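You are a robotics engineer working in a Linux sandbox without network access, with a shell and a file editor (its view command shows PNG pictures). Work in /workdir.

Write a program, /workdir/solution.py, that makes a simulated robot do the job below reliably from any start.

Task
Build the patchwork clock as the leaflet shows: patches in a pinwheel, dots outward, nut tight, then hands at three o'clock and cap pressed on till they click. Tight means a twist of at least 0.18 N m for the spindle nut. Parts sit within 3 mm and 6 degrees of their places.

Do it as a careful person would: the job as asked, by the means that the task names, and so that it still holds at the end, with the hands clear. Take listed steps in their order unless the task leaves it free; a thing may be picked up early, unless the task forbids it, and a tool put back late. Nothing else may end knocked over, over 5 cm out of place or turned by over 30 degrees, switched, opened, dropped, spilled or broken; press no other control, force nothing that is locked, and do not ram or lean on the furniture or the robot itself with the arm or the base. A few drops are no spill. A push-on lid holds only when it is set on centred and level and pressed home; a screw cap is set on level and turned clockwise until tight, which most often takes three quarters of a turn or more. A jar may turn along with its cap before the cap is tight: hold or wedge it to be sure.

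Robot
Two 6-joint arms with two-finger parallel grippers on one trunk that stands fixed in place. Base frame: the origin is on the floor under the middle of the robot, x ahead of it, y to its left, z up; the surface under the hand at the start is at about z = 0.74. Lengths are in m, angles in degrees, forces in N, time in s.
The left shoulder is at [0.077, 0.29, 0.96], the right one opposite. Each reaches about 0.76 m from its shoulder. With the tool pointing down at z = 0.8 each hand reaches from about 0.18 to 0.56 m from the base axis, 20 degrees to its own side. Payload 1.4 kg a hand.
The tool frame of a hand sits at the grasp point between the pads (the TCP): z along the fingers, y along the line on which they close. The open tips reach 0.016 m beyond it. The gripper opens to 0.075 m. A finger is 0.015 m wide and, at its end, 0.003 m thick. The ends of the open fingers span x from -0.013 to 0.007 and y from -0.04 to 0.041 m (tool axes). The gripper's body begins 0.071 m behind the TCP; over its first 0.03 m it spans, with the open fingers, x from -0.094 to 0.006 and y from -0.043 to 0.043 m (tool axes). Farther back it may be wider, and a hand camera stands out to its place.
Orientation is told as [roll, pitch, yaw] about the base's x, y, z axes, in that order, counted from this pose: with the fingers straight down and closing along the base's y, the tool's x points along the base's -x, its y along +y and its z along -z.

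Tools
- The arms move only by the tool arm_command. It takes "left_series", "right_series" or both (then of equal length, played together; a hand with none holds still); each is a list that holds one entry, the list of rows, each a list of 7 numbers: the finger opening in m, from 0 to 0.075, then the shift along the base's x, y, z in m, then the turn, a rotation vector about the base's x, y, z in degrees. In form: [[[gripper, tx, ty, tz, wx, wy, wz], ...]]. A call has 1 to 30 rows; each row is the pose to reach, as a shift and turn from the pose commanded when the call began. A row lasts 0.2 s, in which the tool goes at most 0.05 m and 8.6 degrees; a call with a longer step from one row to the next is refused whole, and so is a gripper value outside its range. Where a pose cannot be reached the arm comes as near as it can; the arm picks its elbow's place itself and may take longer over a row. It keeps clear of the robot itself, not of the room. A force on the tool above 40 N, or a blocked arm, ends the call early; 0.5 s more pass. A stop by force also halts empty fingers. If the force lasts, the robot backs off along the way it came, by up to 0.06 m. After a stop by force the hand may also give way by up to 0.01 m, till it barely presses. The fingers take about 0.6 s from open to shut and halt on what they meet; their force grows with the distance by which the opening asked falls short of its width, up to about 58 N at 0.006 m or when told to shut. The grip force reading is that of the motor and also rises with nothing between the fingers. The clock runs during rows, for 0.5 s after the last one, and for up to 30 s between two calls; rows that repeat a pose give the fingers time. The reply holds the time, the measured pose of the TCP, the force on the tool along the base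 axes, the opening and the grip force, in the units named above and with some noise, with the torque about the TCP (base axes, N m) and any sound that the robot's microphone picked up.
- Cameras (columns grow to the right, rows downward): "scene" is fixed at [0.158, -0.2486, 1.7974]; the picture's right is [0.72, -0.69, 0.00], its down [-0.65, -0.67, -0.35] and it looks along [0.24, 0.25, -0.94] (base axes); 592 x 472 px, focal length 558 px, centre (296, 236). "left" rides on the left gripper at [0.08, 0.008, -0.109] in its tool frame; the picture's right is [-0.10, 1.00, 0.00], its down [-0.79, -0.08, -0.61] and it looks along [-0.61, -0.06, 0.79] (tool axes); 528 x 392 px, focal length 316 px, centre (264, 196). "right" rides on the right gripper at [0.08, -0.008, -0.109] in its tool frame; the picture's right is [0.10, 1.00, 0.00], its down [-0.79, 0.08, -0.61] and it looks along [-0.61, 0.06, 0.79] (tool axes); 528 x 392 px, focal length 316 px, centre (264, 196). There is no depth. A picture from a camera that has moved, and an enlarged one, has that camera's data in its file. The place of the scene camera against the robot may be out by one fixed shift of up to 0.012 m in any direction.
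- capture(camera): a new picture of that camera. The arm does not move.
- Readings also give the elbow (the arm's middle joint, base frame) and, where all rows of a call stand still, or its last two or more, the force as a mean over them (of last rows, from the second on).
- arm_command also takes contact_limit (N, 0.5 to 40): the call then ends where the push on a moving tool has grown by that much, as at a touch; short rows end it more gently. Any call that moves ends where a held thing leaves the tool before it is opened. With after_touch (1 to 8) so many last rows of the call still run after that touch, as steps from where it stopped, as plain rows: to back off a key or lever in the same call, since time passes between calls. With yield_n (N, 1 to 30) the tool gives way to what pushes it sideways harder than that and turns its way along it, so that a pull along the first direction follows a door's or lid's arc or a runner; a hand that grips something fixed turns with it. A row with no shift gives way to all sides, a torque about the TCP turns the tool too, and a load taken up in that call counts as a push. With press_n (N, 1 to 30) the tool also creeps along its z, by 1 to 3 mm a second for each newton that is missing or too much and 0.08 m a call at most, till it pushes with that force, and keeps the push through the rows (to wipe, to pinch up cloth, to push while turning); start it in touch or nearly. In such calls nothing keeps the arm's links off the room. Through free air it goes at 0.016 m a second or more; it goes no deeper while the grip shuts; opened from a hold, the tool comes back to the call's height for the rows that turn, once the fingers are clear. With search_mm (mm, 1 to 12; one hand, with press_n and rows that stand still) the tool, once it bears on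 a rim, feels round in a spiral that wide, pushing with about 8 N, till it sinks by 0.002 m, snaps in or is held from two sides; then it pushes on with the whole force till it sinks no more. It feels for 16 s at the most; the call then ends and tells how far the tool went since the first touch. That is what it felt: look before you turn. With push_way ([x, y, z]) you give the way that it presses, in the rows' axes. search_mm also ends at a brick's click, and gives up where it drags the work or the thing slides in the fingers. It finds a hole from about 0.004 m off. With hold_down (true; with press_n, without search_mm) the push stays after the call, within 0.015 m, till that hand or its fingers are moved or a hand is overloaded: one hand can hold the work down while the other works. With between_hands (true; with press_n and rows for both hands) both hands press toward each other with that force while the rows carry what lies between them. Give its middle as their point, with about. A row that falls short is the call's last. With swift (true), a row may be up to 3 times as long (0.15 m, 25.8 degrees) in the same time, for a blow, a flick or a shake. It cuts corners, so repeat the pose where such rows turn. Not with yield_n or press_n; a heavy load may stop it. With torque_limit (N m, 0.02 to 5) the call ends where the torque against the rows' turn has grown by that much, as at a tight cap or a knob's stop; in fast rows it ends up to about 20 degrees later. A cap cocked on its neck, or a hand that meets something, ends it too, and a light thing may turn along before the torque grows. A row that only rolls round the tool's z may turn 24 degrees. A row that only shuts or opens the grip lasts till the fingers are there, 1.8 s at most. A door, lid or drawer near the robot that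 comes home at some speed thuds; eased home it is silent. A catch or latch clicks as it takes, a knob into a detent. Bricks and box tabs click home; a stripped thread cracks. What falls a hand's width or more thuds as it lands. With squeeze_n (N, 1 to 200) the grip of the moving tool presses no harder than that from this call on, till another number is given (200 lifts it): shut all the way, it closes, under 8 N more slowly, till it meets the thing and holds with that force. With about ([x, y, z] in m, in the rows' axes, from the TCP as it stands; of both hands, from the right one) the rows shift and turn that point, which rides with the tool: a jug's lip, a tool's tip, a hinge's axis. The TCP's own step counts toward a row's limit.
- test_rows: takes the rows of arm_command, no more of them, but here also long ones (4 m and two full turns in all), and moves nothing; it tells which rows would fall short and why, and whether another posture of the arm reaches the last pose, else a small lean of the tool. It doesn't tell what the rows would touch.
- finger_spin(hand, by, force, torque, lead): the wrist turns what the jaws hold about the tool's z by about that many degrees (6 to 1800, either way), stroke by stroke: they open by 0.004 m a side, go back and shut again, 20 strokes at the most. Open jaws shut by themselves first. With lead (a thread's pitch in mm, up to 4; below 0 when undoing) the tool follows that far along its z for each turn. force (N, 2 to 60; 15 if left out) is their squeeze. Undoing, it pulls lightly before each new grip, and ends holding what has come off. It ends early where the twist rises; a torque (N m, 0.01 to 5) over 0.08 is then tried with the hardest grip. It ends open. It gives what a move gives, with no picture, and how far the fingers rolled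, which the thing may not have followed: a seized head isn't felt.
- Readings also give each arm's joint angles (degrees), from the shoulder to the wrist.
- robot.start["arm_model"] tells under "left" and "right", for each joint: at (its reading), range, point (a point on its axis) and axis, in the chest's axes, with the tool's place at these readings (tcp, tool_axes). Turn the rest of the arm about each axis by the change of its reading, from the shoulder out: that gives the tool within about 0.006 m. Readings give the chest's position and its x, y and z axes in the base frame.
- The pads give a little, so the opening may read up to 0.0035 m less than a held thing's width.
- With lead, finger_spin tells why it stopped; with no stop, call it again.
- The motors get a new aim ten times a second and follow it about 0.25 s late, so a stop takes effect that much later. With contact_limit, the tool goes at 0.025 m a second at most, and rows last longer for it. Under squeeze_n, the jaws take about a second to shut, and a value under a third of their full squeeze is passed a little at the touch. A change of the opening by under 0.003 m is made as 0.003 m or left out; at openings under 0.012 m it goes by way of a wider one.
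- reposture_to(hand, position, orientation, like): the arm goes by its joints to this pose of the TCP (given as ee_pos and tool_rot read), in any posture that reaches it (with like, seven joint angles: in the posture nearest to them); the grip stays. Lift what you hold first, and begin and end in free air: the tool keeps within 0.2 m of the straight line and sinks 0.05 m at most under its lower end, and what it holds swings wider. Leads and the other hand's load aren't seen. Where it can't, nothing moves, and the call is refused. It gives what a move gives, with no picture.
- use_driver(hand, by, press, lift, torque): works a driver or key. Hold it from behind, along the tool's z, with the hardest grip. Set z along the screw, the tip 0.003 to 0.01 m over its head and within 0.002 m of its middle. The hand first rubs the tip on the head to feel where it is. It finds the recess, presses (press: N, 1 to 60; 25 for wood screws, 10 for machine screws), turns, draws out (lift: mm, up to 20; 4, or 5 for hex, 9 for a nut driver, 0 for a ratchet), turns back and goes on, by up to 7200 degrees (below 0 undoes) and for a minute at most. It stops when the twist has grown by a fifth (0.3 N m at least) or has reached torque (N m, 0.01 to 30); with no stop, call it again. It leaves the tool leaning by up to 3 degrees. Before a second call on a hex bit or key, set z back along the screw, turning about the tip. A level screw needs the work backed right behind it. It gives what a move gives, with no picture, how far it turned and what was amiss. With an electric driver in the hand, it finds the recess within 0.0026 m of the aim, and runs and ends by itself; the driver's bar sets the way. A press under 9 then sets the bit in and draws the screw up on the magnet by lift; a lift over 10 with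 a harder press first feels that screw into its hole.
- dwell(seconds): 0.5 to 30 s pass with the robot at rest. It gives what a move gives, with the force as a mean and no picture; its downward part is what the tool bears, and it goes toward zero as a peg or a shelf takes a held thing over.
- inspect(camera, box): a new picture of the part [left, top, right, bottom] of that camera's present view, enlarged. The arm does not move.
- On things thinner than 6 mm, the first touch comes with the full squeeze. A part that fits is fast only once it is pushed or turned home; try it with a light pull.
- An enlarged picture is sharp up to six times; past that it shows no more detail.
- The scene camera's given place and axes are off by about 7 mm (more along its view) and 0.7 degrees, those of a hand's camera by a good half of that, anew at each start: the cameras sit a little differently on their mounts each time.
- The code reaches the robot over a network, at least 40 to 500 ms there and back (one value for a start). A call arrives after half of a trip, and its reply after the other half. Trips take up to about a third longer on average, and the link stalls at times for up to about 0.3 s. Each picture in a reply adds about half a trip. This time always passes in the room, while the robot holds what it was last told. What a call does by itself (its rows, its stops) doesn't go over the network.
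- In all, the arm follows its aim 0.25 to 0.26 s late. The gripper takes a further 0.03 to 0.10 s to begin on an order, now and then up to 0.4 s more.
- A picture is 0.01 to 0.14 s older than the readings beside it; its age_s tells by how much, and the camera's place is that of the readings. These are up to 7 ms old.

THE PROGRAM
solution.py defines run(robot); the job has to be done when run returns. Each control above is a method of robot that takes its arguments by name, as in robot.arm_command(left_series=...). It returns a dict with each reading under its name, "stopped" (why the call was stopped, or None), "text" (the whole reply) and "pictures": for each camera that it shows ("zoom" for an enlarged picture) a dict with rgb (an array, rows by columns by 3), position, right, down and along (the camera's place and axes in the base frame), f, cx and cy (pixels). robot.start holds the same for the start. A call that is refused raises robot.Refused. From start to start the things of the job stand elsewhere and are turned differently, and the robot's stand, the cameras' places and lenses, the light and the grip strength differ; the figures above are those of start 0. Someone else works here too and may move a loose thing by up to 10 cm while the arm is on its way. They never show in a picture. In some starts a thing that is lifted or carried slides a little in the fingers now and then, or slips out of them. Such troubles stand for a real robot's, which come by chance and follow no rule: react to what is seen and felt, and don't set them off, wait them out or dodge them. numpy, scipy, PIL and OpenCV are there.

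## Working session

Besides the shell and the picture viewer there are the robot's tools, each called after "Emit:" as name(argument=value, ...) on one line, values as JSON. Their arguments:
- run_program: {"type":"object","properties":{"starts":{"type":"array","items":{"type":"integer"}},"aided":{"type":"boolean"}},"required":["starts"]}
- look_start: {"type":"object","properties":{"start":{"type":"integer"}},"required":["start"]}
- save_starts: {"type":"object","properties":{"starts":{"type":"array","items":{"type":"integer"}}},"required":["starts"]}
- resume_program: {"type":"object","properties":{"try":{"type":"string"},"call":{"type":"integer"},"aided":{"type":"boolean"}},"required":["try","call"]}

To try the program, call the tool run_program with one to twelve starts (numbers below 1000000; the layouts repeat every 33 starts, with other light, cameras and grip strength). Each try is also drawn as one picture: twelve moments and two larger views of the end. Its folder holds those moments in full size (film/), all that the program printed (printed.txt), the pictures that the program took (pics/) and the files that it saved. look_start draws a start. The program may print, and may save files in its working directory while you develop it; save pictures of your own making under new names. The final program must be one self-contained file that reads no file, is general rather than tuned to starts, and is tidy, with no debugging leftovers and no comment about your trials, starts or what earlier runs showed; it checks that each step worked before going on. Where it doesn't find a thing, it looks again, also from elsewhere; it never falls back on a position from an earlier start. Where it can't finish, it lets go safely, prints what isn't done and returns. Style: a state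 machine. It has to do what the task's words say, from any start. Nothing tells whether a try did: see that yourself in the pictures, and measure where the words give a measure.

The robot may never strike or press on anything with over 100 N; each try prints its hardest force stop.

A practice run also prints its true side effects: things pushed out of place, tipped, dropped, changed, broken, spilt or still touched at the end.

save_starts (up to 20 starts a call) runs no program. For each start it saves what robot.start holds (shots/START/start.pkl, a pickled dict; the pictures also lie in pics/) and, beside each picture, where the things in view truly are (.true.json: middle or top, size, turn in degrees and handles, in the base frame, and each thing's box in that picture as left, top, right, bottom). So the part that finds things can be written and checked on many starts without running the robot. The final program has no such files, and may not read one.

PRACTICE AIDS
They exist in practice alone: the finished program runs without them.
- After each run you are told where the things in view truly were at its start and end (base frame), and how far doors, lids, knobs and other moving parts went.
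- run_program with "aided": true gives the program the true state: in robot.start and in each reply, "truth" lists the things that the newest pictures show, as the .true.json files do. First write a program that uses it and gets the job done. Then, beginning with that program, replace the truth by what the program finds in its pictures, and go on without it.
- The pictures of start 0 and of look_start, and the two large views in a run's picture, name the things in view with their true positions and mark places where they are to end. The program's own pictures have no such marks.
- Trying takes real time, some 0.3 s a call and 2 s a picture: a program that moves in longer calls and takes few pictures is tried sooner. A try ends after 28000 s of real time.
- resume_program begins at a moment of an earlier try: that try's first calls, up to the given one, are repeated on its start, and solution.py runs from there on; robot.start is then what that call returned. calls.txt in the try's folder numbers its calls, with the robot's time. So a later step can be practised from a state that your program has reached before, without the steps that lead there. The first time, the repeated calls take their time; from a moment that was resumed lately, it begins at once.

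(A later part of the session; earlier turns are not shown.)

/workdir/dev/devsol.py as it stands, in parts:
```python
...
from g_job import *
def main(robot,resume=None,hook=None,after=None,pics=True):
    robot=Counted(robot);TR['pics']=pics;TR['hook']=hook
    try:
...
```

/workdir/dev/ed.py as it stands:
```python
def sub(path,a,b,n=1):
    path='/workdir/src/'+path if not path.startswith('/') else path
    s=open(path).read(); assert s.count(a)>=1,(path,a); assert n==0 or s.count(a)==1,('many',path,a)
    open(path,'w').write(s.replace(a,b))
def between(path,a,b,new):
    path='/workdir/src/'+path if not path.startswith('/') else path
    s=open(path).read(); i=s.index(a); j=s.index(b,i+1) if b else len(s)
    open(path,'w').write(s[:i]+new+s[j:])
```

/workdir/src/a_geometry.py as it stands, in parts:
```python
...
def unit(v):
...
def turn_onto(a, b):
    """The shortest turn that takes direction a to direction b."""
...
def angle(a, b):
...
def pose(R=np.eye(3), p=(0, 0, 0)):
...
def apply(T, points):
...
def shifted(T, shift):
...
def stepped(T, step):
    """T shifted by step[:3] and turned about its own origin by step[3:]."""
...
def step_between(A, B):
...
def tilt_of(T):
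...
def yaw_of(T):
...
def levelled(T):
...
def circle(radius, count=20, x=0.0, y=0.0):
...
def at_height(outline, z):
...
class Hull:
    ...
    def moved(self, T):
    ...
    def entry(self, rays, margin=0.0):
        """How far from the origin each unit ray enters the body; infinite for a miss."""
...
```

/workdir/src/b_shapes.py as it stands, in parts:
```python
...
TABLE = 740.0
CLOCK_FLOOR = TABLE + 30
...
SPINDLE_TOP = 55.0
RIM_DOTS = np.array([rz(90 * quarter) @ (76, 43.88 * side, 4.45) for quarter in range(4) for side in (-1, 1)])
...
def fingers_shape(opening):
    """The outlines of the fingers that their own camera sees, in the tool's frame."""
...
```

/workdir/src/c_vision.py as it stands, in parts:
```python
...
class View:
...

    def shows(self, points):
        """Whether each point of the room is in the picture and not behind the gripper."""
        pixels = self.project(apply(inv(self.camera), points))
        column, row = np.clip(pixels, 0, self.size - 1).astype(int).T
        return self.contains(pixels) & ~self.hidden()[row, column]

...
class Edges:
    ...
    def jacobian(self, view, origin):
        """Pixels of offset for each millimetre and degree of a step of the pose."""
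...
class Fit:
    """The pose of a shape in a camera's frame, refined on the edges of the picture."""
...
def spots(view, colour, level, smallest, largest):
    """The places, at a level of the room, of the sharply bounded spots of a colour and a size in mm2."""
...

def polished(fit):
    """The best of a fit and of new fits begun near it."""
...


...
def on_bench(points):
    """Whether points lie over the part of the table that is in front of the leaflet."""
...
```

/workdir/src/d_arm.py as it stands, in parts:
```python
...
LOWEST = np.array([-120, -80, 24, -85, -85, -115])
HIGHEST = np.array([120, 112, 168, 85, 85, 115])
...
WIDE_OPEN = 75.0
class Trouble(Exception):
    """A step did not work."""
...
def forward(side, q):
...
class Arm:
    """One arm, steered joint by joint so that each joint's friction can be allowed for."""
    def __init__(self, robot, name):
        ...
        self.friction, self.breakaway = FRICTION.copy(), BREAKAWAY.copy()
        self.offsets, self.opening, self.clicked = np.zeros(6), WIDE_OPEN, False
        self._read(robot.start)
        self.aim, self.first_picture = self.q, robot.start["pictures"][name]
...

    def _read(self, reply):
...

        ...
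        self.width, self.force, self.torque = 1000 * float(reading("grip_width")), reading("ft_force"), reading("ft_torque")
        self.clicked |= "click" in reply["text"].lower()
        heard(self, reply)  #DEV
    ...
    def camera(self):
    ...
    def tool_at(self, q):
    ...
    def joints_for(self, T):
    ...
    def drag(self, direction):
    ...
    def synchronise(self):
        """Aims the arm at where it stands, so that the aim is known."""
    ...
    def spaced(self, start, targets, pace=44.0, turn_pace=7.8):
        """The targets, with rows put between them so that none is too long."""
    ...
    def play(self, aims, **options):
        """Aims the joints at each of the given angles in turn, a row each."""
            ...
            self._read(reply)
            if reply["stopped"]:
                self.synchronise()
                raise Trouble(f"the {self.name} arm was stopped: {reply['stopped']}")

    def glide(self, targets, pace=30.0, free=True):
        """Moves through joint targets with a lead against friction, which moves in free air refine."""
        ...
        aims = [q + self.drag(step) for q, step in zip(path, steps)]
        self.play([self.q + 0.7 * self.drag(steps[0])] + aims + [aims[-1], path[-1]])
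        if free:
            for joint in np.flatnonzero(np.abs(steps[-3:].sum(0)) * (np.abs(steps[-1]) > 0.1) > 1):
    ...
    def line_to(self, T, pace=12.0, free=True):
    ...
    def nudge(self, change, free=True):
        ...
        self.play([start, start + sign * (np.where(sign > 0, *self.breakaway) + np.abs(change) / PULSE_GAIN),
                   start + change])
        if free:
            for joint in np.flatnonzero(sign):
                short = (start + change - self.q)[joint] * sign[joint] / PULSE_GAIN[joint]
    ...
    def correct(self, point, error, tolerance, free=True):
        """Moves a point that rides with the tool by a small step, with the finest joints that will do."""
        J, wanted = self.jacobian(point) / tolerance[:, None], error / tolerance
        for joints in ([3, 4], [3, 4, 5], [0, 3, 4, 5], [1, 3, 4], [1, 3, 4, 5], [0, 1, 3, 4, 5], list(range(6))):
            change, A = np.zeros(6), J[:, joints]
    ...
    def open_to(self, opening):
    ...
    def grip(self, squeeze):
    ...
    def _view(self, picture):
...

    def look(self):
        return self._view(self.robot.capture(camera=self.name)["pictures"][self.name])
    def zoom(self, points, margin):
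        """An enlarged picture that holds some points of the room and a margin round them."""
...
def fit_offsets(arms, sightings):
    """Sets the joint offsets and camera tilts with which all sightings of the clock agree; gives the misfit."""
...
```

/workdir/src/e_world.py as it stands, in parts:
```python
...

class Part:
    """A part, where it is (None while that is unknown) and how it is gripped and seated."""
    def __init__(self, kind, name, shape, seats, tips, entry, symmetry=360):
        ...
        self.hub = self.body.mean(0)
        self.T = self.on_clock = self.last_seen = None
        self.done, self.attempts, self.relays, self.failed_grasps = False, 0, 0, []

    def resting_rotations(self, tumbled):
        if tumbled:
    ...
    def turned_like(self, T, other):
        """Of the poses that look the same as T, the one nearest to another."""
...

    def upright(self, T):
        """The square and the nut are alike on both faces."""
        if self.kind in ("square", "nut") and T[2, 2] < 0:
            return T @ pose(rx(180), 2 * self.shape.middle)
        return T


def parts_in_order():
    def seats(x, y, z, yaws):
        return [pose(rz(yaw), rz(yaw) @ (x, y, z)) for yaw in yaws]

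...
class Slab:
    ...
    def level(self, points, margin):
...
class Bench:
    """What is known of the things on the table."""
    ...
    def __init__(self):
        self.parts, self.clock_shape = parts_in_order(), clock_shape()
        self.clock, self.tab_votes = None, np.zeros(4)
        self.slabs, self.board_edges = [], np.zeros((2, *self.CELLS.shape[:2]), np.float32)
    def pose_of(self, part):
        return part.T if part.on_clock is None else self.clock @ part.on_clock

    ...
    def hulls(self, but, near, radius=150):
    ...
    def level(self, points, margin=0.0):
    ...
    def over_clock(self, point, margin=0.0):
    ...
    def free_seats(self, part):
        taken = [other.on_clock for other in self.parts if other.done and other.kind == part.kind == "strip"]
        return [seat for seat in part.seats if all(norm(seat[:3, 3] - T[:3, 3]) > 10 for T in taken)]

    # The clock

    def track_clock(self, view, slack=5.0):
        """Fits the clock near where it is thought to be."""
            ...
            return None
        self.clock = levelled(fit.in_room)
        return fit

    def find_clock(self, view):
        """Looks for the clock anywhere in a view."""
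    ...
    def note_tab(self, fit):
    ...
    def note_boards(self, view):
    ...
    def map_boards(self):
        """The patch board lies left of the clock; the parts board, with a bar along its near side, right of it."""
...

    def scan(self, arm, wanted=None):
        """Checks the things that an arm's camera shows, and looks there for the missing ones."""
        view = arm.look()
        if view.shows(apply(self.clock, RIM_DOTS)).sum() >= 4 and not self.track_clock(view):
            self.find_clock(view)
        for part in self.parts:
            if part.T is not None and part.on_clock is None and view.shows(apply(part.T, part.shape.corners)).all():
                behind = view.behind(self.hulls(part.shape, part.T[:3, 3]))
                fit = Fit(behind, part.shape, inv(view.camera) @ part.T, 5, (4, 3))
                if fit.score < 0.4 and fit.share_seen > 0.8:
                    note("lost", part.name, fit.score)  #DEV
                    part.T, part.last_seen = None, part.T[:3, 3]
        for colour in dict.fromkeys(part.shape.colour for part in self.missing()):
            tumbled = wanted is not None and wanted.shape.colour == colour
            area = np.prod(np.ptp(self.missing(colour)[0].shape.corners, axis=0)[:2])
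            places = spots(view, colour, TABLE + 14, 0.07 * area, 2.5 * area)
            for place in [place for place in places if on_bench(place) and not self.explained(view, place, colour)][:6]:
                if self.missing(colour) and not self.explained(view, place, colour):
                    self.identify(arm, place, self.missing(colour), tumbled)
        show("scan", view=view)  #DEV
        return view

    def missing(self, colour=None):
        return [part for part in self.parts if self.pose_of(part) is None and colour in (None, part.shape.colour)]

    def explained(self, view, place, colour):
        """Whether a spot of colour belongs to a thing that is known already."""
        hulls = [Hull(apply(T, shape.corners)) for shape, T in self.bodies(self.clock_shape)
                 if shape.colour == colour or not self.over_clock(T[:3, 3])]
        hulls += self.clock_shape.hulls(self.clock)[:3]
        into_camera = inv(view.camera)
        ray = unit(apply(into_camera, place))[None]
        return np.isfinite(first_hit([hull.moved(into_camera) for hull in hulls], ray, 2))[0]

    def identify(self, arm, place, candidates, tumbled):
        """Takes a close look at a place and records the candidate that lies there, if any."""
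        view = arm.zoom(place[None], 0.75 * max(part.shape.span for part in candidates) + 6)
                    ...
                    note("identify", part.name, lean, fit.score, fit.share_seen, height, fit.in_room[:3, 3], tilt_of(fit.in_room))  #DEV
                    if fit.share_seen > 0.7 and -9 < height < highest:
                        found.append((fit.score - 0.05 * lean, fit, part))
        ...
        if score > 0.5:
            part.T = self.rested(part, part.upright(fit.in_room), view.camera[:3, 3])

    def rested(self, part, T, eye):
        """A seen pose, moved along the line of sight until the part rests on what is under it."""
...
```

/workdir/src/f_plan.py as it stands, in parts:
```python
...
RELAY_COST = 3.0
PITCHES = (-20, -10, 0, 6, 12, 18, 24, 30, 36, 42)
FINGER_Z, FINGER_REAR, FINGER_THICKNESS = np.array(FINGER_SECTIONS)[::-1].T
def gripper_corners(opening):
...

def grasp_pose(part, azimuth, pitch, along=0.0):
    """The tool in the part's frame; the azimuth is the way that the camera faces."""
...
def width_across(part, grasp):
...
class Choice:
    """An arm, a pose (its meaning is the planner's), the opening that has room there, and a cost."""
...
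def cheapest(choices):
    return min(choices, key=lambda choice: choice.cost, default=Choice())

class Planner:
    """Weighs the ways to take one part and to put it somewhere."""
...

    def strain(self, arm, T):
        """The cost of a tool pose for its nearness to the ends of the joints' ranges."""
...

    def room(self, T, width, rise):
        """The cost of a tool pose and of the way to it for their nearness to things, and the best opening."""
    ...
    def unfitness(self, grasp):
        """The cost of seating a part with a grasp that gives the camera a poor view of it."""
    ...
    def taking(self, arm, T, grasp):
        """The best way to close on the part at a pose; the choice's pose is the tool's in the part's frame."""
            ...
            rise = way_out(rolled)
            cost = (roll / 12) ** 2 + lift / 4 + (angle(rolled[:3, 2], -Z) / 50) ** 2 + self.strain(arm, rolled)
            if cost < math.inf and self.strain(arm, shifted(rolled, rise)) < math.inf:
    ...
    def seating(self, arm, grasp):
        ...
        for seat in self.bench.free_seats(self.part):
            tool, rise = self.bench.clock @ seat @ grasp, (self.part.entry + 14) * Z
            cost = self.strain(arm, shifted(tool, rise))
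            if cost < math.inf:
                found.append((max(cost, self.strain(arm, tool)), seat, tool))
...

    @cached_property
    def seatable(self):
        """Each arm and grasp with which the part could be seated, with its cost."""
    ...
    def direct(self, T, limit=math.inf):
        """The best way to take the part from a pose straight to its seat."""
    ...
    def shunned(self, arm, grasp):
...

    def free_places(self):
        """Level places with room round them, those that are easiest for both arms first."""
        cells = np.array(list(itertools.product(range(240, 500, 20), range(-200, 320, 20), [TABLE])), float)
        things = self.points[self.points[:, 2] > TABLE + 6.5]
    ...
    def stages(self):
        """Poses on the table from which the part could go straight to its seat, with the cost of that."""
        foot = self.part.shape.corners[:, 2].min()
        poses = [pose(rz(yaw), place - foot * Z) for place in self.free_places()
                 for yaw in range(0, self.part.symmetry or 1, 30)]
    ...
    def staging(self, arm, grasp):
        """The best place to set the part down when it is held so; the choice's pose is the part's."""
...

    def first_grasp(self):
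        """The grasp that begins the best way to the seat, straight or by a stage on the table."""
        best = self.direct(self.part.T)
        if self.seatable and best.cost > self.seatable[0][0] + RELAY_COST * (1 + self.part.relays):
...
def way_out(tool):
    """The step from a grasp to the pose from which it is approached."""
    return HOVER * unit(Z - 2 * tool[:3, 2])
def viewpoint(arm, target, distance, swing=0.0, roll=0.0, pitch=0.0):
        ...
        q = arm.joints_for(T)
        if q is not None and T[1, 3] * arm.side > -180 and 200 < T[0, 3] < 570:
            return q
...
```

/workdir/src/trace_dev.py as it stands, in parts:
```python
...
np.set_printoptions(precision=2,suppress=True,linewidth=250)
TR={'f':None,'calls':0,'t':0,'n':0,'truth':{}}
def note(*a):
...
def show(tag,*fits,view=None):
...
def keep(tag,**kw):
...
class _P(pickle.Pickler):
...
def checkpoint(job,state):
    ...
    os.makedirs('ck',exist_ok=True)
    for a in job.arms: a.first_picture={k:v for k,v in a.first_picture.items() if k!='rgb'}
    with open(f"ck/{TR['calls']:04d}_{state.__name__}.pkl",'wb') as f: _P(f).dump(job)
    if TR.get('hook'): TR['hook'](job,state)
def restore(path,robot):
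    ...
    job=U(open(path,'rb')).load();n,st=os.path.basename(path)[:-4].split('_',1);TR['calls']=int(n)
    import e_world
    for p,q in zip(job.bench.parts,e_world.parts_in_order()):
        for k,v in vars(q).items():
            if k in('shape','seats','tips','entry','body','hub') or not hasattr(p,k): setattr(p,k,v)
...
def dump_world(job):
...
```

View /workdir/dev/m1.png

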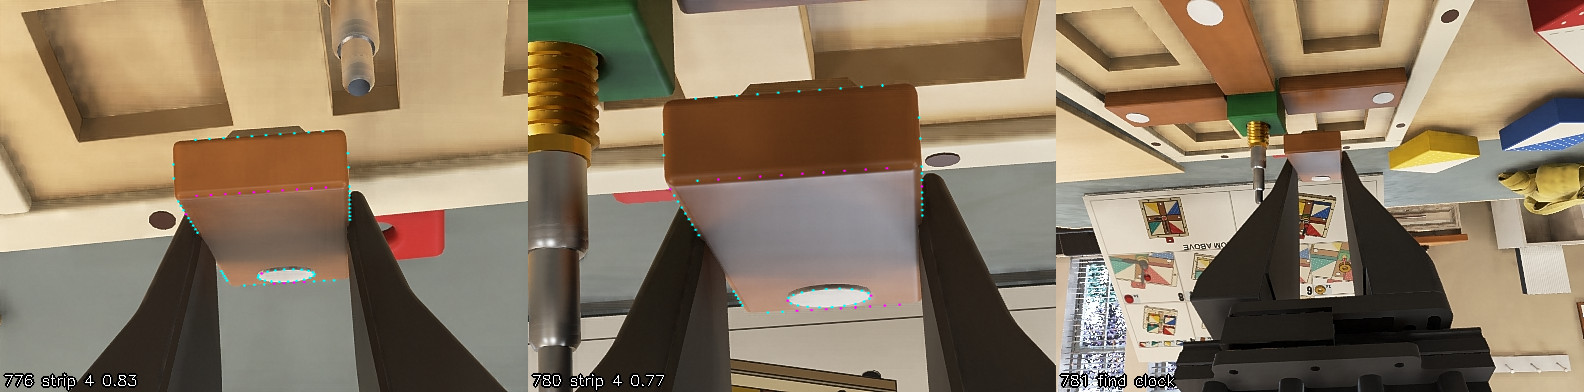

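```bash
cd /workdir/dev; python3 - <<'E'
from ed import *
# ---- arm
sub('d_arm.py','''            if reply["stopped"]:
                self.synchronise()
                raise Trouble(f"the {self.name} arm was stopped: {reply['stopped']}")
''','''            if reply["stopped"] or "out of reach" in reply["text"]:
                self.synchronise()
                aims = self.spaced(self.aim, aims)
            if reply["stopped"]:
                raise Trouble(f"the {self.name} arm was stopped: {reply['stopped']}")

    def press(self, way, force, search):
        """Pushes the held part in a direction, feeling about for its way in, until it sinks no more."""
        rows = [[self.opening / 1000] + [0.0] * 6] * 5
        self._read(self.robot.arm_command(**{f"{self.name}_series": [rows]}, press_n=force, search_mm=search,
                                          push_way=way.tolist()))
        note("  pressed", force, self.force, self.q - self.aim)  #DEV
        self.synchronise()
''')
sub('d_arm.py','''        self.play([self.q + 0.7 * self.drag(steps[0])] + aims + [aims[-1], path[-1]])
        if free:''','''        q0 = self.q  #DEV
        self.play([self.q + 0.7 * self.drag(steps[0])] + aims + [aims[-1], path[-1]])
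        moved("glide", self, q0, path, self.friction.copy(), free)  #DEV
        if free:''')
sub('d_arm.py','''                   start + change])
''','''                   start + change])
        moved("nudge", self, start, change, self.breakaway.copy(), free)  #DEV
''')
sub('d_arm.py','''        J, wanted = self.jacobian(point) / tolerance[:, None], error / tolerance
''','''        if norm(error[:3]) > 10 or norm(error[3:]) > 5:
            self.line_to(stepped(pose(p=point), error) @ shifted(self.tool, -point), 8, free)
            return
        J, wanted = self.jacobian(point) / tolerance[:, None], error / tolerance
''')
sub('d_arm.py','''        self.offsets, self.opening, self.clicked = np.zeros(6), WIDE_OPEN, False
''','''        self.offsets, self.opening, self.clicks = np.zeros(6), WIDE_OPEN, 0
''')
sub('d_arm.py','self.clicked |= "click"','self.clicks += "click"')
open('/workdir/src/trace_dev.py','a').write('''def moved(kind,arm,q0,what,par,free):
    with open('moves.pkl','ab') as f: pickle.dump((TR['calls'],kind,arm.name,q0,what,arm.q,par,free,arm.force,arm.torque),f)
''')
# ---- world
between('e_world.py','        self.T = self.on_clock = self.last_seen = None','    def resting_rotations','''        self.foot = shape.corners[:, 2].min()
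        self.on_spindle = kind not in ("strip", "patch")
        self.T = self.seat = self.last_seen = None
        self.fastened, self.attempts, self.relays, self.failed_grasps = False, 0, 0, []

    def above(self, seat, gap=None):
        """A pose on the way down to a seat, by a gap over the entry and clear of the spindle."""
        if gap is None:
            gap = SPINDLE_TOP + 16 - seat[2, 3] - self.foot - self.entry
        return shifted(seat, (self.entry + gap) * Z + unit(seat[:3, 3] * (1, 1, 0)) * np.clip((gap - 3) / 2, 0, 8))

    def sits(self, T, seat):
        """Whether a pose in the clock's frame is that of a seat."""
        error = np.abs(step_between(seat, self.turned_like(T, seat)))
        tilt = 12 if self.on_spindle else 3
        return (error < (2, 2, 1.5, tilt, tilt, 3.5)).all() and (self.fastened or self.kind not in FASTENED)

''')
sub('e_world.py','class Part:','FASTENED = ("nut", "hand", "cap")\n\n\nclass Part:')
between('e_world.py','    def upright(self, T):','\n\ndef parts_in_order','''    def upright(self, T):
        """The square and the nut are alike on both faces; a round part is taken to lean along its x."""
        if self.kind in ("square", "nut") and T[2, 2] < 0:
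            T = T @ pose(rx(180), 2 * self.shape.middle)
        return T if self.symmetry else T @ pose(rz(math.atan2(T[2, 1], T[2, 0]) / DEG))
''')
sub('e_world.py','return part.T if part.on_clock is None else self.clock @ part.on_clock','return part.T if part.seat is None else self.clock @ part.seat')
sub('e_world.py','''[other.on_clock for other in self.parts if other.done and other.kind == part.kind == "strip"]''','''[other.seat for other in self.parts if other.seat is not None and other.kind == part.kind == "strip"]''')
sub('e_world.py','''    # The clock
''','''    def threaded(self, part, T):
        """Whether the spindle goes through the part at a pose."""
        x, y, z = apply(inv(self.clock), T[:3, 3])
        return part.on_spindle and math.hypot(x, y) < 7 and z < SPINDLE_TOP - 1

    # The clock
''')
between('e_world.py','    def scan(self','    def missing','''    def scan(self, arm, wanted=None):
        """Checks the things that an arm's camera shows, and looks there for the missing ones."""
        view = arm.look()
        eye = view.camera[:3, 3]
        if view.shows(apply(self.clock, RIM_DOTS)).sum() >= 4 and angle(eye - self.clock[:3, 3], Z) < 62:
            if not self.track_clock(view):
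                self.find_clock(view)
        for part in self.parts:
            if part.T is not None and view.shows(apply(part.T, part.shape.corners)).all():
                behind = view.behind(self.hulls(part.shape, part.T[:3, 3]))
                fit = followed(behind, part.shape, part.T, 12)
                if fit.score < 0.4 and fit.share_seen > 0.8 and angle(eye - part.T[:3, 3], Z) < 65:
                    note("lost", part.name, fit.score)  #DEV
                    part.lose()
        for colour in dict.fromkeys(part.shape.colour for part in self.missing()):
            tumbled = wanted is not None and wanted.shape.colour == colour
            area = np.prod(np.ptp(self.missing(colour)[0].shape.corners, axis=0)[:2])
            places = spots(view, colour, TABLE + 14, 0.07 * area, 2.5 * area)
            for place in [place for place in places if on_bench(place) and not self.explained(view, place, colour)][:6]:
                raised = eye + (place - eye) * (CLOCK_FLOOR + 22 - eye[2]) / (place[2] - eye[2])
                for spot in [raised] * int(self.over_clock(raised, 10)) + [place]:
                    if self.missing(colour) and not self.explained(view, spot, colour):
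                        self.identify(arm, spot, self.missing(colour), tumbled)
        show("scan", view=view)  #DEV
        return view

    def close_look(self, arm, part, T, slack, spread=(4, 4)):
        """Fits a part near a pose in an enlarged picture."""
        view = arm.zoom(apply(T, part.shape.corners), 6 + slack).behind(self.hulls(part.shape, T[:3, 3]))
        fit = followed(view, part.shape, T, slack, spread)
        if fit.score < 0.55 or slack > 2:
            fit = polished(fit)
        show(part.name, fit)  #DEV
        return fit

''')
sub('e_world.py','''    def resting_rotations''','''    def lose(self):
        if self.T is not None:
            self.last_seen = self.T[:3, 3]
        self.T = self.seat = None

    def resting_rotations''')
sub('e_world.py','part.T = self.rested(part, part.upright(fit.in_room), view.camera[:3, 3])','part.T = self.rested(part, part.upright(fit.in_room))')
sub('e_world.py','-9 < height < highest','-14 < height < highest')
between('e_world.py','    def rested(',None,'''    def rested(self, part, T):
        """A seen pose, moved up or down until the part rests on what is under it."""
        if tilt_of(T) < (10 if part.kind == "cap" else 4):
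            T = pose(turn_onto(T[:3, 2], Z) @ T[:3, :3], T[:3, 3])
        if not self.slabs or self.over_clock(T[:3, 3], 10):
            return T
        points = apply(T, part.shape.skin)
        rises = [(self.level(points, margin) - points[:, 2]).max() for margin in (-5, 5)]
        return shifted(T, Z * np.clip(np.clip(0, *rises), -7, 14))
''')
sub('c_vision.py','''def polished(fit):''','''def followed(view, shape, T, slack, spread=(6, 3)):
    """A fit near a pose in the room; the search is widened up to the slack if a narrow one fails."""
    T = inv(view.camera) @ T
    fit = Fit(view, shape, T, min(slack, 5), spread)
    if slack > 5:
        for shift in at_height(circle(0.7 * slack, 8), 0):
            if fit.score < 0.55:
                fit = max(fit, Fit(view, shape, shifted(T, shift), 5, spread), key=by_score)
    return fit


def polished(fit):''')
# ---- planner
sub('f_plan.py','PITCHES = (-20, -10, 0, 6, 12, 18, 24, 30, 36, 42)','PITCHES = (-42, -30, -20, -10, 0, 6, 12, 18, 24, 30, 36, 42)\nTUMBLED = 52.0\nTRUNK_FRONT, TRUNK_TOP = 165.0, 960.0')
between('f_plan.py','    def strain(self','    def room(','')
s=open('/workdir/src/f_plan.py').read().replace('self.strain(','strain(');open('/workdir/src/f_plan.py','w').write(s)
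sub('f_plan.py','''def grasp_pose(part, azimuth, pitch, along=0.0):''','''OUTER_CORNERS = gripper_corners(50)


def strain(arm, T):
    """The cost of a tool pose for its nearness to the ends of the joints' ranges and to the trunk."""
    q = arm.joints_for(T)
    if q is None or T[1, 3] * arm.side < -230:
        return math.inf
    cost = 2.5 * np.exp(-np.minimum(q - LOWEST, HIGHEST - q) / (5, 5, 8, 4, 5, 5)).sum()
    if T[0, 3] < 380:
        corners = apply(forward(arm.side, q), OUTER_CORNERS)
        gap = np.maximum(corners[:, 0] - TRUNK_FRONT, corners[:, 2] - TRUNK_TOP).min()
        cost += 4 * math.exp(-gap / 10) if gap > -10 else math.inf
    return cost


def grasp_pose(part, azimuth, pitch, along=0.0):''')
sub('f_plan.py','''            tool, rise = self.bench.clock @ seat @ grasp, (self.part.entry + 14) * Z
            cost = strain(arm, shifted(tool, rise))
''','''            tool = self.bench.clock @ seat @ grasp
            cost = strain(arm, self.bench.clock @ self.part.above(seat) @ grasp)
''')
sub('f_plan.py','range(240, 500, 20)','range(280, 500, 20)')
sub('f_plan.py','''    def free_places(self):''','''    @cached_property
    def free_places(self):''')
sub('f_plan.py','''        foot = self.part.shape.corners[:, 2].min()
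        poses = [pose(rz(yaw), place - foot * Z) for place in self.free_places()''','''        poses = [pose(rz(yaw), place - self.part.foot * Z) for place in self.free_places''')
sub('f_plan.py','''    def first_grasp(self):
        """The grasp that begins the best way to the seat, straight or by a stage on the table."""
''','''    def righting(self, arm, grasp):
        """The best way to let go of the part so that it falls toward upright; the choice's pose is the part's."""
        width, leans = width_across(self.part, grasp), []
        load, gripper = apply(inv(grasp), self.part.shape.corners), gripper_corners(width + 12)
        for pitch, roll in itertools.product(range(-48, 49, 8), range(-56, 57, 8)):
            R = ry(-pitch) @ rx(roll) @ DOWN
            fall = max(0, (load @ R[2]).min() - (gripper @ R[2]).min() + 1)
            tilt = tilt_of(self.part.upright(pose(R) @ inv(grasp)))
            leans.append((tilt / 8 + fall / 3 + abs(pitch) / 100, R, fall - (load @ R[2]).min()))
        best = Choice()
        for cost, R, height in sorted(leans, key=lambda entry: entry[0])[:40]:
            for place, yaw in itertools.product(self.free_places, range(0, 360, 30)) if cost + 0.5 < best.cost else ():
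                tool = pose(rz(yaw) @ R, place + height * Z - rz(yaw) @ R @ load.mean(0) * (1, 1, 0))
                effort = strain(arm, tool) + strain(arm, shifted(tool, way_out(tool)))
                if cost + effort < best.cost:
                    crowding, opening = self.room(tool, width, way_out(tool))
                    best = cheapest([best, Choice(cost + effort + crowding, arm, tool @ inv(grasp), opening)])
        return best

    def tumbled_grasp(self):
        """The grasp with which a part that lies on its side or back can be turned farthest toward upright."""
        part, found = self.part, []
        up = max((sign * axis for axis in (X, Y, Z) for sign in (1, -1)), key=lambda axis: part.T[2, :3] @ axis)
        depth = np.ptp(part.body @ up) / 2
        lying = pose(turn_onto(Z, up), part.hub - up * (min(depth - 2, 6) + part.tips))
        for arm, azimuth, pitch in itertools.product(self.arms, range(0, 360, 90), (-42, -25, 0, 15, 30, 42)):
            grasp = lying @ grasp_pose(part, azimuth, pitch)
            choice = Choice() if part.kind == "hand" and abs(grasp[0, 1]) > 0.5 else self.taking(arm, part.T, grasp)
            if choice.arm and choice.cost < math.inf:
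                choice.cost += self.righting(arm, grasp).cost + self.shunned(arm, grasp)
                found.append(choice)
        return cheapest(found)

    def first_grasp(self):
        """The grasp that begins the best way to the seat, straight or by a stage on the table."""
        if tilt_of(self.part.T) > TUMBLED:
            return self.tumbled_grasp()
        if self.bench.threaded(self.part, self.part.T):
            return self.direct(self.part.T)
''')
sub('f_plan.py','''    return min(choices, key=lambda choice: choice.cost, default=Choice())''','''    return min([Choice(), *choices], key=lambda choice: choice.cost)''')
sub('f_plan.py','if choice.arm and choice.cost < math.inf:','if choice.arm:')
sub('f_plan.py','''        if q is not None and T[1, 3] * arm.side > -180 and 200 < T[0, 3] < 570:''','''        if q is not None and T[1, 3] * arm.side > -180 and 200 < T[0, 3] < 570 and strain(arm, T) < 4:''')
E
cat > ../src/g_job.py <<'E'
from f_plan import *  #DEV


# ---------------------------------------------------------------- the job

SQUEEZE = 50
MOST_ATTEMPTS = 12
MOST_TROUBLES = 50
CALIBRATION_VIEWS = [(330, 0, 0, 0), (280, 55, 8, 10), (290, 80, -12, -5), (270, 5, 0, 25),
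                     (280, -55, -8, 10), (290, -80, 12, -5)]


class Job:
    """A state machine: each state is a method that does one step and returns the next state."""

    def __init__(self, robot):
        self.robot, self.bench = robot, Bench()
        self.arms = [Arm(robot, "left"), Arm(robot, "right")]
        self.arm = self.arms[0]     # the arm at work; the other one is parked
        self.part = None            # the part whose turn it is
        self.choice = None          # what the planner chose for the present step
        self.sighted = None         # the part's pose as the working arm sees it
        self.held = None            # the part's pose in the tool's frame while it is gripped
        self.troubles = 0

    def run(self, state):
        while state:
            checkpoint(self, state)  #DEV
            try:
                state = state()
            except (Trouble, self.robot.Refused) as trouble:
                note("TROUBLE", trouble)  #DEV
                print(f"While in state '{state.__name__}': {trouble}")
                self.troubles += 1
                if state == self.finish:
                    state = self.report
                else:
                    state = self.recover if self.troubles < MOST_TROUBLES else self.finish

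    # Moving about

    def use(self, arm):
        """Parks the other arm if it was at work."""
        if self.arm is not arm:
            self.travel(self.arm.rest)
        self.arm = arm

    def rising(self, q):
        """Joint angles from q upward until the gripper and its load clear everything on the table."""
        arm, path = self.arm, [q]
        corners = gripper_corners(arm.width)
        if self.held is not None:
            corners = np.r_[corners, apply(self.held, self.part.shape.corners)]
        for _ in range(20):
            tool = arm.tool_at(path[-1])
            points = apply(tool, corners)
            apart = 0 if self.bench.clock is None else norm((points - self.bench.clock[:3, 3])[:, :2], axis=1)
            lack = (np.interp(apart, (130, 200), (TABLE + 112, TABLE + 65)) - points[:, 2]).max()
            if lack < 2:
                break
            rise = min(lack, 20)
            q = arm.joints_for(shifted(tool, rise * Z))
            if q is None:
                q = path[-1] + np.eye(6)[1] * rise / jacobian(arm.side, path[-1], tool[:3, 3])[2, 1]
            path.append(q)
        return path

    def rise(self):
        path = self.rising(self.arm.q)[1:]
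        if path:
            self.arm.glide(path)

    def travel(self, goal):
        if goal is None:
            raise Trouble("a pose is out of reach")
        up, down = self.rising(self.arm.q), self.rising(goal)
        across = [self.rising(q)[-1] for q in self.arm.spaced(up[-1], down[-1:], 34, 6)]
        self.arm.glide(up[1:] + across + down[-2::-1], 38)

    def steer(self, measure, tolerance, tries=14):
        """Corrects the arm until measure() gives a point and an error within the tolerance."""
        tolerance = np.array(tolerance, float)
        for ease in np.linspace(0.2, 2, tries).clip(1):
            point, error = measure()
            note("  steer", error)  #DEV
            if (np.abs(error) < ease * tolerance).all():
                return
            self.arm.correct(point, error, tolerance)
        raise Trouble(f"the {self.arm.name} arm does not get to where it should")

    def tip_error(self, goal):
        """The point between the fingertips, and its step to where it is at a pose of the tool."""
        tips = pose(p=12 * Z)
        return apply(self.arm.tool, 12 * Z), step_between(self.arm.tool @ tips, goal @ tips)

    def look_at(self, arm, target, *how):
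        q = viewpoint(arm, np.array(target, float), *how)
        if q is not None:
            self.use(arm)
            if self.held is None:
                arm.opening = WIDE_OPEN
            self.travel(q)
        return q is not None

    def let_go(self, opening, way):
        self.arm.open_to(opening)
        self.held = None
        self.arm.line_to(shifted(self.arm.tool, way), 6, free=False)

    # Seeing at close range

    def see_held(self, slack=1.5):
        """Checks that the part is still in the fingers, and notes how it sits there."""
        arm, part = self.arm, self.part
        if arm.width < width_across(part, inv(self.held)) - 7:
            raise Trouble(f"the {part.name} is not in the fingers")
        part.last_seen = arm.tool[:3, 3]
        fit = self.bench.close_look(arm, part, arm.tool @ self.held, slack)
        pivot = pose(p=apply(self.held, part.hub))
        for swing in (20, -20, 40, -40, 60, -60, 80, -80):
            if fit.score < 0.45:
                T = arm.tool @ pivot @ pose(ry(swing)) @ inv(pivot) @ self.held
                fit = max(fit, followed(fit.view, part.shape, T, 8, (6, 10)), key=by_score)
        note("  held", fit.score, fit.share_seen, step_between(self.held, arm.mount @ fit.T), "w", arm.width)  #DEV
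        if fit.score < 0.35:
            raise Trouble(f"the {part.name} does not sit in the fingers as it should")
        self.held = part.turned_like(arm.mount @ fit.T, self.held)

    def see_clock(self):
        """The clock's pose as the working arm's camera sees it now."""
        view = self.arm.look()
        if self.held is not None:
            view.gripper = view.gripper + self.part.shape.hulls(inv(self.arm.mount) @ self.held)
        fit = self.bench.track_clock(view, 3) or self.bench.track_clock(view, 10) or self.bench.find_clock(view)
        if not fit:
            self.bench.clock_lost = True
            raise Trouble("the clock is not where it was")
        return fit.in_room

    def seek_clock(self, arm):
        places = [] if self.bench.clock is None else [self.bench.clock[:2, 3]]
        places += itertools.product((450, 570, 330), (50, 200, -100))
        for swing, place in itertools.product((0, 40), places):
            if self.look_at(arm, (*place, CLOCK_FLOOR), 350, swing) and self.bench.find_clock(arm.look()):
                return
        raise Trouble("the clock is nowhere to be seen")

    def seat_error(self):
        """Sees the held part and the clock; gives the clock's pose and, in its frame, the part's step to the seat."""
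        self.see_held()
        clock, foot = self.see_clock(), pose(p=Z * self.part.foot)
        here = inv(clock) @ self.arm.tool @ self.held
        return clock, step_between(here @ foot, self.part.turned_like(self.choice.T, here) @ foot)

    # States: getting to know the bench

    def begin(self):
        for arm in self.arms:
            arm.synchronise()
            arm.glide([arm.rest])
        return self.calibrate

    def calibrate(self):
        """Learns each camera's mount from its fingers, and the joints' offsets from views of the clock."""
        bench, sightings = self.bench, []
        for arm in self.arms:
            self.seek_clock(arm)
            nominal, tips = inv(arm.mount), []
            for how in CALIBRATION_VIEWS:
                if self.look_at(arm, bench.clock[:3, 3], *how):
                    view = arm.look()
                    clock = bench.find_clock(view)
                    if clock:
                        bench.note_tab(clock)
                        sightings.append((arm, arm.q, clock.T))
                    view.blockers = []
                    fingers = Fit(view, fingers_shape(arm.width), nominal, 8, (6, 0.2))
                    if fingers.score > 0.6:
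                        tips.append(fingers.T[:3, 3])
                        arm.mount = inv(pose(nominal[:3, :3], np.median(tips, axis=0)))
            note("mount", len(tips), np.median(tips, axis=0) - nominal[:3, 3], np.std(tips, axis=0))  #DEV
        misfit = fit_offsets(self.arms, sightings)
        quarters = bench.tab_votes.argmax()
        arm, q, T = sightings[-1]
        bench.clock = levelled(arm.tool_at(q) @ arm.mount @ T) @ pose(rz(90 * quarters))
        bench.tab_votes = np.roll(bench.tab_votes, -quarters)
        note("calibrated", len(sightings), misfit, bench.tab_votes, bench.clock[:3, 3], yaw_of(bench.clock))  #DEV
        if misfit > 14 + 3 * self.troubles or bench.tab_votes[0] < bench.tab_votes[1:].max() + 1:
            raise Trouble("the views of the clock do not agree")
        return self.survey

    def survey(self):
        """Maps the boards and the parts on either side of the clock."""
        bench = self.bench
        for arm in reversed(self.arms):
            for ahead in (-120, -20, 70):
                if self.look_at(arm, bench.clock[:3, 3] + (ahead, 230 * arm.side, -20), 340):
                    bench.note_boards(bench.scan(arm))
        bench.map_boards()
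        for part in bench.parts:
            if part.T is not None:
                part.T = bench.rested(part, part.T)
        dump_world(self)  #DEV
        return self.choose

    # States: taking a part

    def choose(self):
        """Takes up the leaflet's next step."""
        self.part = part = next((part for part in self.bench.parts if part.seat is None), None)
        self.part = part = next((p for p in self.bench.parts if p.seat is None and p.kind not in TR["skip"]), None)  #DEV
        if part is None:
            return self.review
        part.attempts += 1
        note("PART", part.name, part.attempts)  #DEV
        if part.attempts > MOST_ATTEMPTS:
            return self.finish
        return self.find if part.T is None else self.plan

    def find(self):
        """Searches the table for the part, beginning where it was last known to be."""
        part, bench = self.part, self.bench
        last = part.last_seen
        if last is None:
            last = bench.clock[:3, 3] + Y * (230 if part.kind == "patch" else -230)
        grid = np.array(list(itertools.product((230, 360, 490, 620), (-450, -280, -100, 100, 280, 450))))
        grid = grid[np.argsort(norm(grid - last[:2], axis=1))]
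        looks = [(last[:2], 240, swing) for swing in (0, 50, -50)]
        looks += [(place, 300, swing) for swing in (0, 45) for place in grid]
        for place, distance, swing in looks:
            arm = self.arm if self.arm.side * place[1] > -40 else self.arms[int(place[1] < 0)]
            if self.look_at(arm, (*place, TABLE + 10), distance, swing):
                bench.scan(arm, part)
                if part.T is not None:
                    return self.plan
        print(f"The {part.name} is nowhere to be seen.")
        return self.finish

    def plan(self):
        part, bench = self.part, self.bench
        if bench.note_seated(part, inv(bench.clock) @ part.T):
            return self.choose
        self.choice = Planner(bench, self.arms, part).first_grasp()
        tell_choice(self, "plan", self.choice, part.T)  #DEV
        if self.choice.arm is None:
            part.lose()
            raise Trouble(f"there is no way to take the {part.name}")
        return self.approach

    def approach(self):
        """Hovers over the part and checks that it, and what lies round it, are where they were."""
        part, bench, choice = self.part, self.bench, self.choice
        arm, planned, tool = choice.arm, part.T, part.T @ choice.T
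        self.use(arm)
        arm.opening = choice.opening if bench.over_clock(planned[:3, 3], 30) else WIDE_OPEN
        part.failed_grasps.append((arm.name, choice.T))
        self.travel(arm.joints_for(shifted(tool, way_out(tool))))
        fit = bench.close_look(arm, part, planned, 14, (6, 6))
        if fit.score < 0.45:
            part.lose()
            bench.scan(arm, part)
            self.rise()
            return self.choose
        self.sighted = part.turned_like(fit.in_room, planned)
        bench.recheck_round(arm, part, self.sighted)
        change = step_between(planned, part.T)
        crowding, _ = Planner(bench, self.arms, part).room(part.T @ choice.T, width_across(part, choice.T),
                                                           way_out(tool))
        note("approach", fit.score, change, step_between(part.T, self.sighted), crowding)  #DEV
        if norm(change[:3]) > 10 or norm(change[3:]) > 12 or crowding > choice.cost + 2:
            self.rise()
            return self.choose
        return self.pick

    def pick(self):
        """Lowers the open fingers round the part by sight, grips it and lifts it."""
        arm, part, grasp = self.arm, self.part, self.choice.T
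        rise, R, threaded = way_out(part.T @ grasp), part.T[:3, :3], self.bench.threaded(part, part.T)

        def goal(share):
            lying = rz(yaw_of(self.sighted @ inv(part.T))) @ R
            return shifted(pose(lying, apply(self.sighted, part.hub) - lying @ part.hub) @ grasp, rise * share)

        def measure(share):
            fit = self.bench.close_look(arm, part, self.sighted, 2, (2, 1.5))
            if fit.score > 0.4:
                self.sighted = part.turned_like(fit.in_room, part.T)
            elif share:
                raise Trouble(f"the {part.name} is not where it was")
            return self.tip_error(goal(share))

        above = (apply(part.T, part.body)[:, 2].max() - apply(part.T @ grasp, 16 * Z)[2] + 7) / rise[2]
        arm.opening = self.choice.opening
        arm.line_to(goal(above))
        self.steer(lambda: measure(above), (1.5, 1.5, 3, 2, 2, 2))
        arm.line_to(goal(0.08), 6, free=False)
        self.steer(lambda: measure(0), (1, 1, 0.9, 2.5, 2.5, 1.5))
        held = inv(arm.tool) @ self.sighted
        closing = held[:3, :3] @ part.across(grasp[:3, 1])
        centred = turn_onto(closing, Y) @ held[:3, :3]
        self.held = pose(centred, apply(held, part.hub) * (1, 0, 1) - centred @ part.hub)
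        part.lose()
        arm.grip(SQUEEZE)
        if threaded:
            self.choice = replace(self.choice, T=part.seats[0])
            return self.align
        part.fastened = False
        arm.line_to(shifted(arm.tool, 0.8 * rise), free=False)
        self.see_held(4)
        part.failed_grasps.pop()
        return self.carry

    def carry(self):
        """Decides from the way the part sits in the fingers whether it can go to its seat."""
        planner, grasp = Planner(self.bench, self.arms, self.part), inv(self.held)
        seating, detour = planner.seating(self.arm, grasp), RELAY_COST * (1 + self.part.relays)
        seating.cost += planner.unfitness(grasp)
        tell_choice(self, "seating", seating, None)  #DEV
        if seating.cost > (planner.seatable[0][0] if planner.seatable else 0) + detour:
            self.choice = planner.staging(self.arm, grasp)
            tell_choice(self, "staging", self.choice, None)  #DEV
            if min(self.choice.cost, seating.cost) == math.inf:
                self.choice = planner.righting(self.arm, grasp)
                tell_choice(self, "righting", self.choice, None)  #DEV
            if self.choice.cost + detour < seating.cost:
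                return self.set_down
        if seating.cost == math.inf:
            raise Trouble(f"there is nowhere to put the {self.part.name}")
        self.choice = seating
        return self.bring

    def set_down(self):
        """Sets the part on the table, to be taken again in a better way."""
        arm, part, place = self.arm, self.part, self.choice.T
        tool = place @ inv(self.held)
        tool[2, 3] += max(0, TABLE + 0.5 - apply(tool, gripper_corners(arm.width))[:, 2].min())
        rise = way_out(tool)
        self.travel(arm.joints_for(shifted(tool, rise)))
        if arm.width < width_across(part, inv(self.held)) - 7:
            raise Trouble(f"the {part.name} is not in the fingers")
        part.last_seen = tool[:3, 3]
        arm.line_to(shifted(tool, 10 * Z), 8, free=False)
        arm.line_to(shifted(tool, -7 * Z), 3, free=False)
        landed = arm.tool @ self.held
        note("set down", step_between(place, landed), arm.force)  #DEV
        self.let_go(self.choice.opening, rise)
        if tilt_of(place) < 1:
            part.T = pose(rz(yaw_of(landed)), (*landed[:2, 3], place[2, 3]))
        part.relays += 1
        return self.choose

    # States: putting it in its place

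    def bring(self):
        """Carries the part to a pose over its seat, clear of the spindle."""
        hover = self.bench.clock @ self.part.above(self.choice.T) @ inv(self.held)
        self.travel(self.arm.joints_for(hover))
        self.see_held(4)
        self.see_clock()
        change = step_between(hover, self.bench.clock @ self.part.above(self.choice.T) @ inv(self.held))
        if norm(change[:3]) > 15 or norm(change[3:]) > 7:
            raise Trouble(f"the clock has moved, or the {self.part.name} has slid in the fingers")
        return self.align

    def align(self):
        """Lowers the part by sight until it is about to touch."""
        arm, part, seat = self.arm, self.part, self.choice.T
        allowed = 0.3
        for _ in range(50):
            clock, error = self.seat_error()
            gap = -error[2] - part.entry
            note("  seat", error, "gap", gap, "F", arm.force)  #DEV
            if norm(error[3:5]) > 9:
                raise Trouble(f"the {part.name} has turned in the fingers")
            aside = norm(error[:2] + (part.above(seat, gap) - seat)[:2, 3])
            aligned = aside < allowed + 0.15 * max(gap - 2, 0) and np.abs(error[3:]).max() < 1 + allowed + gap / 12
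            if aligned and gap < 2 or gap < -1.5 and abs(error[5]) < 1 + allowed:
                return self.insert
            allowed += 0.04 * (gap < 2)
            if gap < -1.5:
                error[:5] = 0
            else:
                error[:3] += (part.above(seat, max(gap * (0.4 if aligned else 1), 1)) - seat)[:3, 3]
            slack, tilt = 1 + max(gap - 2, 0) / 4, 0.7 if gap > 6 else 1.2
            arm.correct(apply(arm.tool @ self.held, Z * part.foot), (error.reshape(2, 3) @ clock[:3, :3].T).ravel(),
                        np.array([0.22 * slack, 0.22 * slack, 0.6 * slack + 0.5 * (not aligned), tilt, tilt, 0.8]),
                        gap > 0.5)
        raise Trouble(f"the {part.name} does not come into line with its seat")

    def insert(self):
        """Feels the part into its pocket or down the spindle."""
        part, lowest, way = self.part, math.inf, -Z
        for _ in range(6):
            self.arm.press(way, 4, 3)
            clock, error = self.seat_error()
            note("  insert", error)  #DEV
            if -error[2] < 1.2 or -error[2] > lowest - 0.5:
                break
            lowest, way = -error[2], -clock[:3, 2]
        return {"nut": self.screw, "hand": self.click, "cap": self.click}.get(part.kind, self.release)

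    def screw(self):
        self.part.fastened = True
        return self.release

    def click(self):
        for force in (12, 20, 28):
            clicks = self.arm.clicks
            self.arm.press(-Z, force, 2)
            note("  click", self.arm.clicks - clicks, self.seat_error()[1])  #DEV
        self.part.fastened = True
        return self.release

    def release(self):
        """Lets go, and checks from above that the part sits in its place."""
        arm, part = self.arm, self.part
        left_at = inv(self.bench.clock) @ arm.tool @ self.held
        self.let_go(self.choice.opening, 20 * Z)
        self.rise()
        arm.open_to(WIDE_OPEN)
        clock = self.see_clock()
        for T in (part.turned_like(self.choice.T, left_at), left_at):
            fit = self.bench.close_look(arm, part, clock @ T, 4)
            keep("seated " + part.name, view=fit.view, T=fit.T, clock=clock, seat=self.choice.T)  #DEV
            note("RESULT", part.name, fit.score, step_between(self.choice.T, part.turned_like(inv(clock) @ fit.in_room, self.choice.T)))  #DEV
            if fit.score > 0.4:
                if not self.bench.note_seated(part, inv(clock) @ fit.in_room):
                    part.T = self.bench.clock @ inv(clock) @ fit.in_room
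                break
        return self.choose

    # States: troubles and the end

    def recover(self):
        """Brings the arm clear after a step has failed, and picks up the work again."""
        arm, part, bench = self.arm, self.part, self.bench
        if not bench.slabs:
            return self.calibrate
        if self.held is not None and arm.width < 1:
            self.held = None
        if self.held is not None and bench.threaded(part, arm.tool @ self.held):
            return self.release
        self.rise()
        if bench.clock_lost:
            self.seek_clock(arm)
        if self.held is None:
            if part is not None and part.seat is None:
                part.lose()
            return self.choose
        part.attempts += 1
        try:
            self.see_held(8)
            if part.attempts % 4:
                return self.carry
        except Trouble:
            self.held = pose(self.held[:3, :3], 12 * Z - self.held[:3, :3] @ part.hub)
        self.choice = Planner(bench, self.arms, part).righting(arm, inv(self.held))
        return self.set_down if self.choice.arm else self.finish

    def review(self):
        return self.finish

    def finish(self):
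        self.travel(self.arm.rest)
        return self.report

    def report(self):
        undone = [part.name for part in self.bench.parts if part.seat is None]
        print("Not done: " + ", ".join(undone) + "." if undone else "The clock is built.")


def run(robot):
    job = Job(robot)
    job.run(job.begin)
E
python3 - <<'E'
from ed import *
sub('e_world.py','''    def lose(self):''','''    def across(self, way):
        """The direction in the part's frame that fingers which close roughly one way come to lie along."""
        if self.kind in FASTENED and abs(way[2]) < 0.8:
            return unit(way * (1, 1, 0))
        return np.sign(way) * (np.abs(way) == np.abs(way).max())

    def lose(self):''')
sub('e_world.py','self.clock, self.tab_votes = None, np.zeros(4)','self.clock, self.clock_lost, self.tab_votes = None, True, np.zeros(4)')
sub('e_world.py','''            self.clock = levelled(fit.in_room)
        show("find''','''            self.clock, self.clock_lost = levelled(fit.in_room), False
        show("find''')
sub('e_world.py','''    def threaded(self''','''    def note_seated(self, part, T):
        """Records a part as seated if its pose in the clock's frame is that of a free seat."""
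        for seat in self.free_seats(part):
            if part.sits(T, seat):
                part.T, part.seat = None, seat
        return part.seat is not None

    def threaded(self''')
sub('e_world.py','''    def missing(self''','''    def recheck_round(self, arm, part, sighted):
        """Maps a part and its neighbours anew; the shift that they have in common is the arm's own error."""
        seen = {part: sighted}
        for other in self.parts:
            if other is not part and other.T is not None:
                T = shifted(other.T, (sighted - part.T)[:3, 3])
                corners = apply(T, other.shape.corners)
                if norm(corners - sighted[:3, 3], axis=1).min() < 60 and arm.shows(corners).mean() > 0.7:
                    fit = self.close_look(arm, other, T, 5)
                    if fit.score > 0.55:
                        seen[other] = other.turned_like(fit.in_room, T)
                    elif fit.score < 0.3 and fit.share_seen > 0.7:
                        note("lost near", other.name, fit.score)  #DEV
                        other.lose()
        drift = np.median([(T - each.T)[:3, 3] for each, T in seen.items()], axis=0)
        for each, T in seen.items():
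            each.T = self.rested(each, shifted(T, -drift))

    def missing(self''')
sub('d_arm.py','''    def look(self):''','''    def shows(self, points):
        return self._view(self.first_picture).shows(points)

    def look(self):''')
sub('trace_dev.py','''a.first_picture={k:v for k,v in a.first_picture.items() if k!='rgb'}
    with open(f"ck/{TR['calls']:04d}_{state.__name__}.pkl",'wb') as f: _P(f).dump(job)''','''a.first_picture['rgb']=None
    with open(f"ck/{TR['calls']:04d}_{state.__name__}.pkl",'wb') as f: _P(f).dump(job)
    for a in job.arms: a.first_picture['rgb']=np.zeros((392,528,3),np.uint8)''')
sub('trace_dev.py','''    import e_world
''','''    import e_world
    for a in job.arms: a.first_picture['rgb']=np.zeros((392,528,3),np.uint8)
''')
sub('trace_dev.py',"'truth':{}}","'truth':{},'skip':()}")
sub('/workdir/dev/devsol.py','pics=True):','pics=True,skip=()):\n    TR["skip"]=skip')
E
cat > ../solution.py <<'E'
import sys; sys.path.insert(0,'/workdir/dev')
from devsol import *
def hook(job,state):
    if state.__name__=='screw' or job.troubles>3: raise StopIteration
def run(robot): main(robot,hook=hook,skip=('strip','patch'))
E
python3 -m pyflakes ../src/g_job.py 2>&1 | grep -v "may be undefined" | head; python3 -c "import devsol"
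```

```text
python3.13: No module named pyflakes
```

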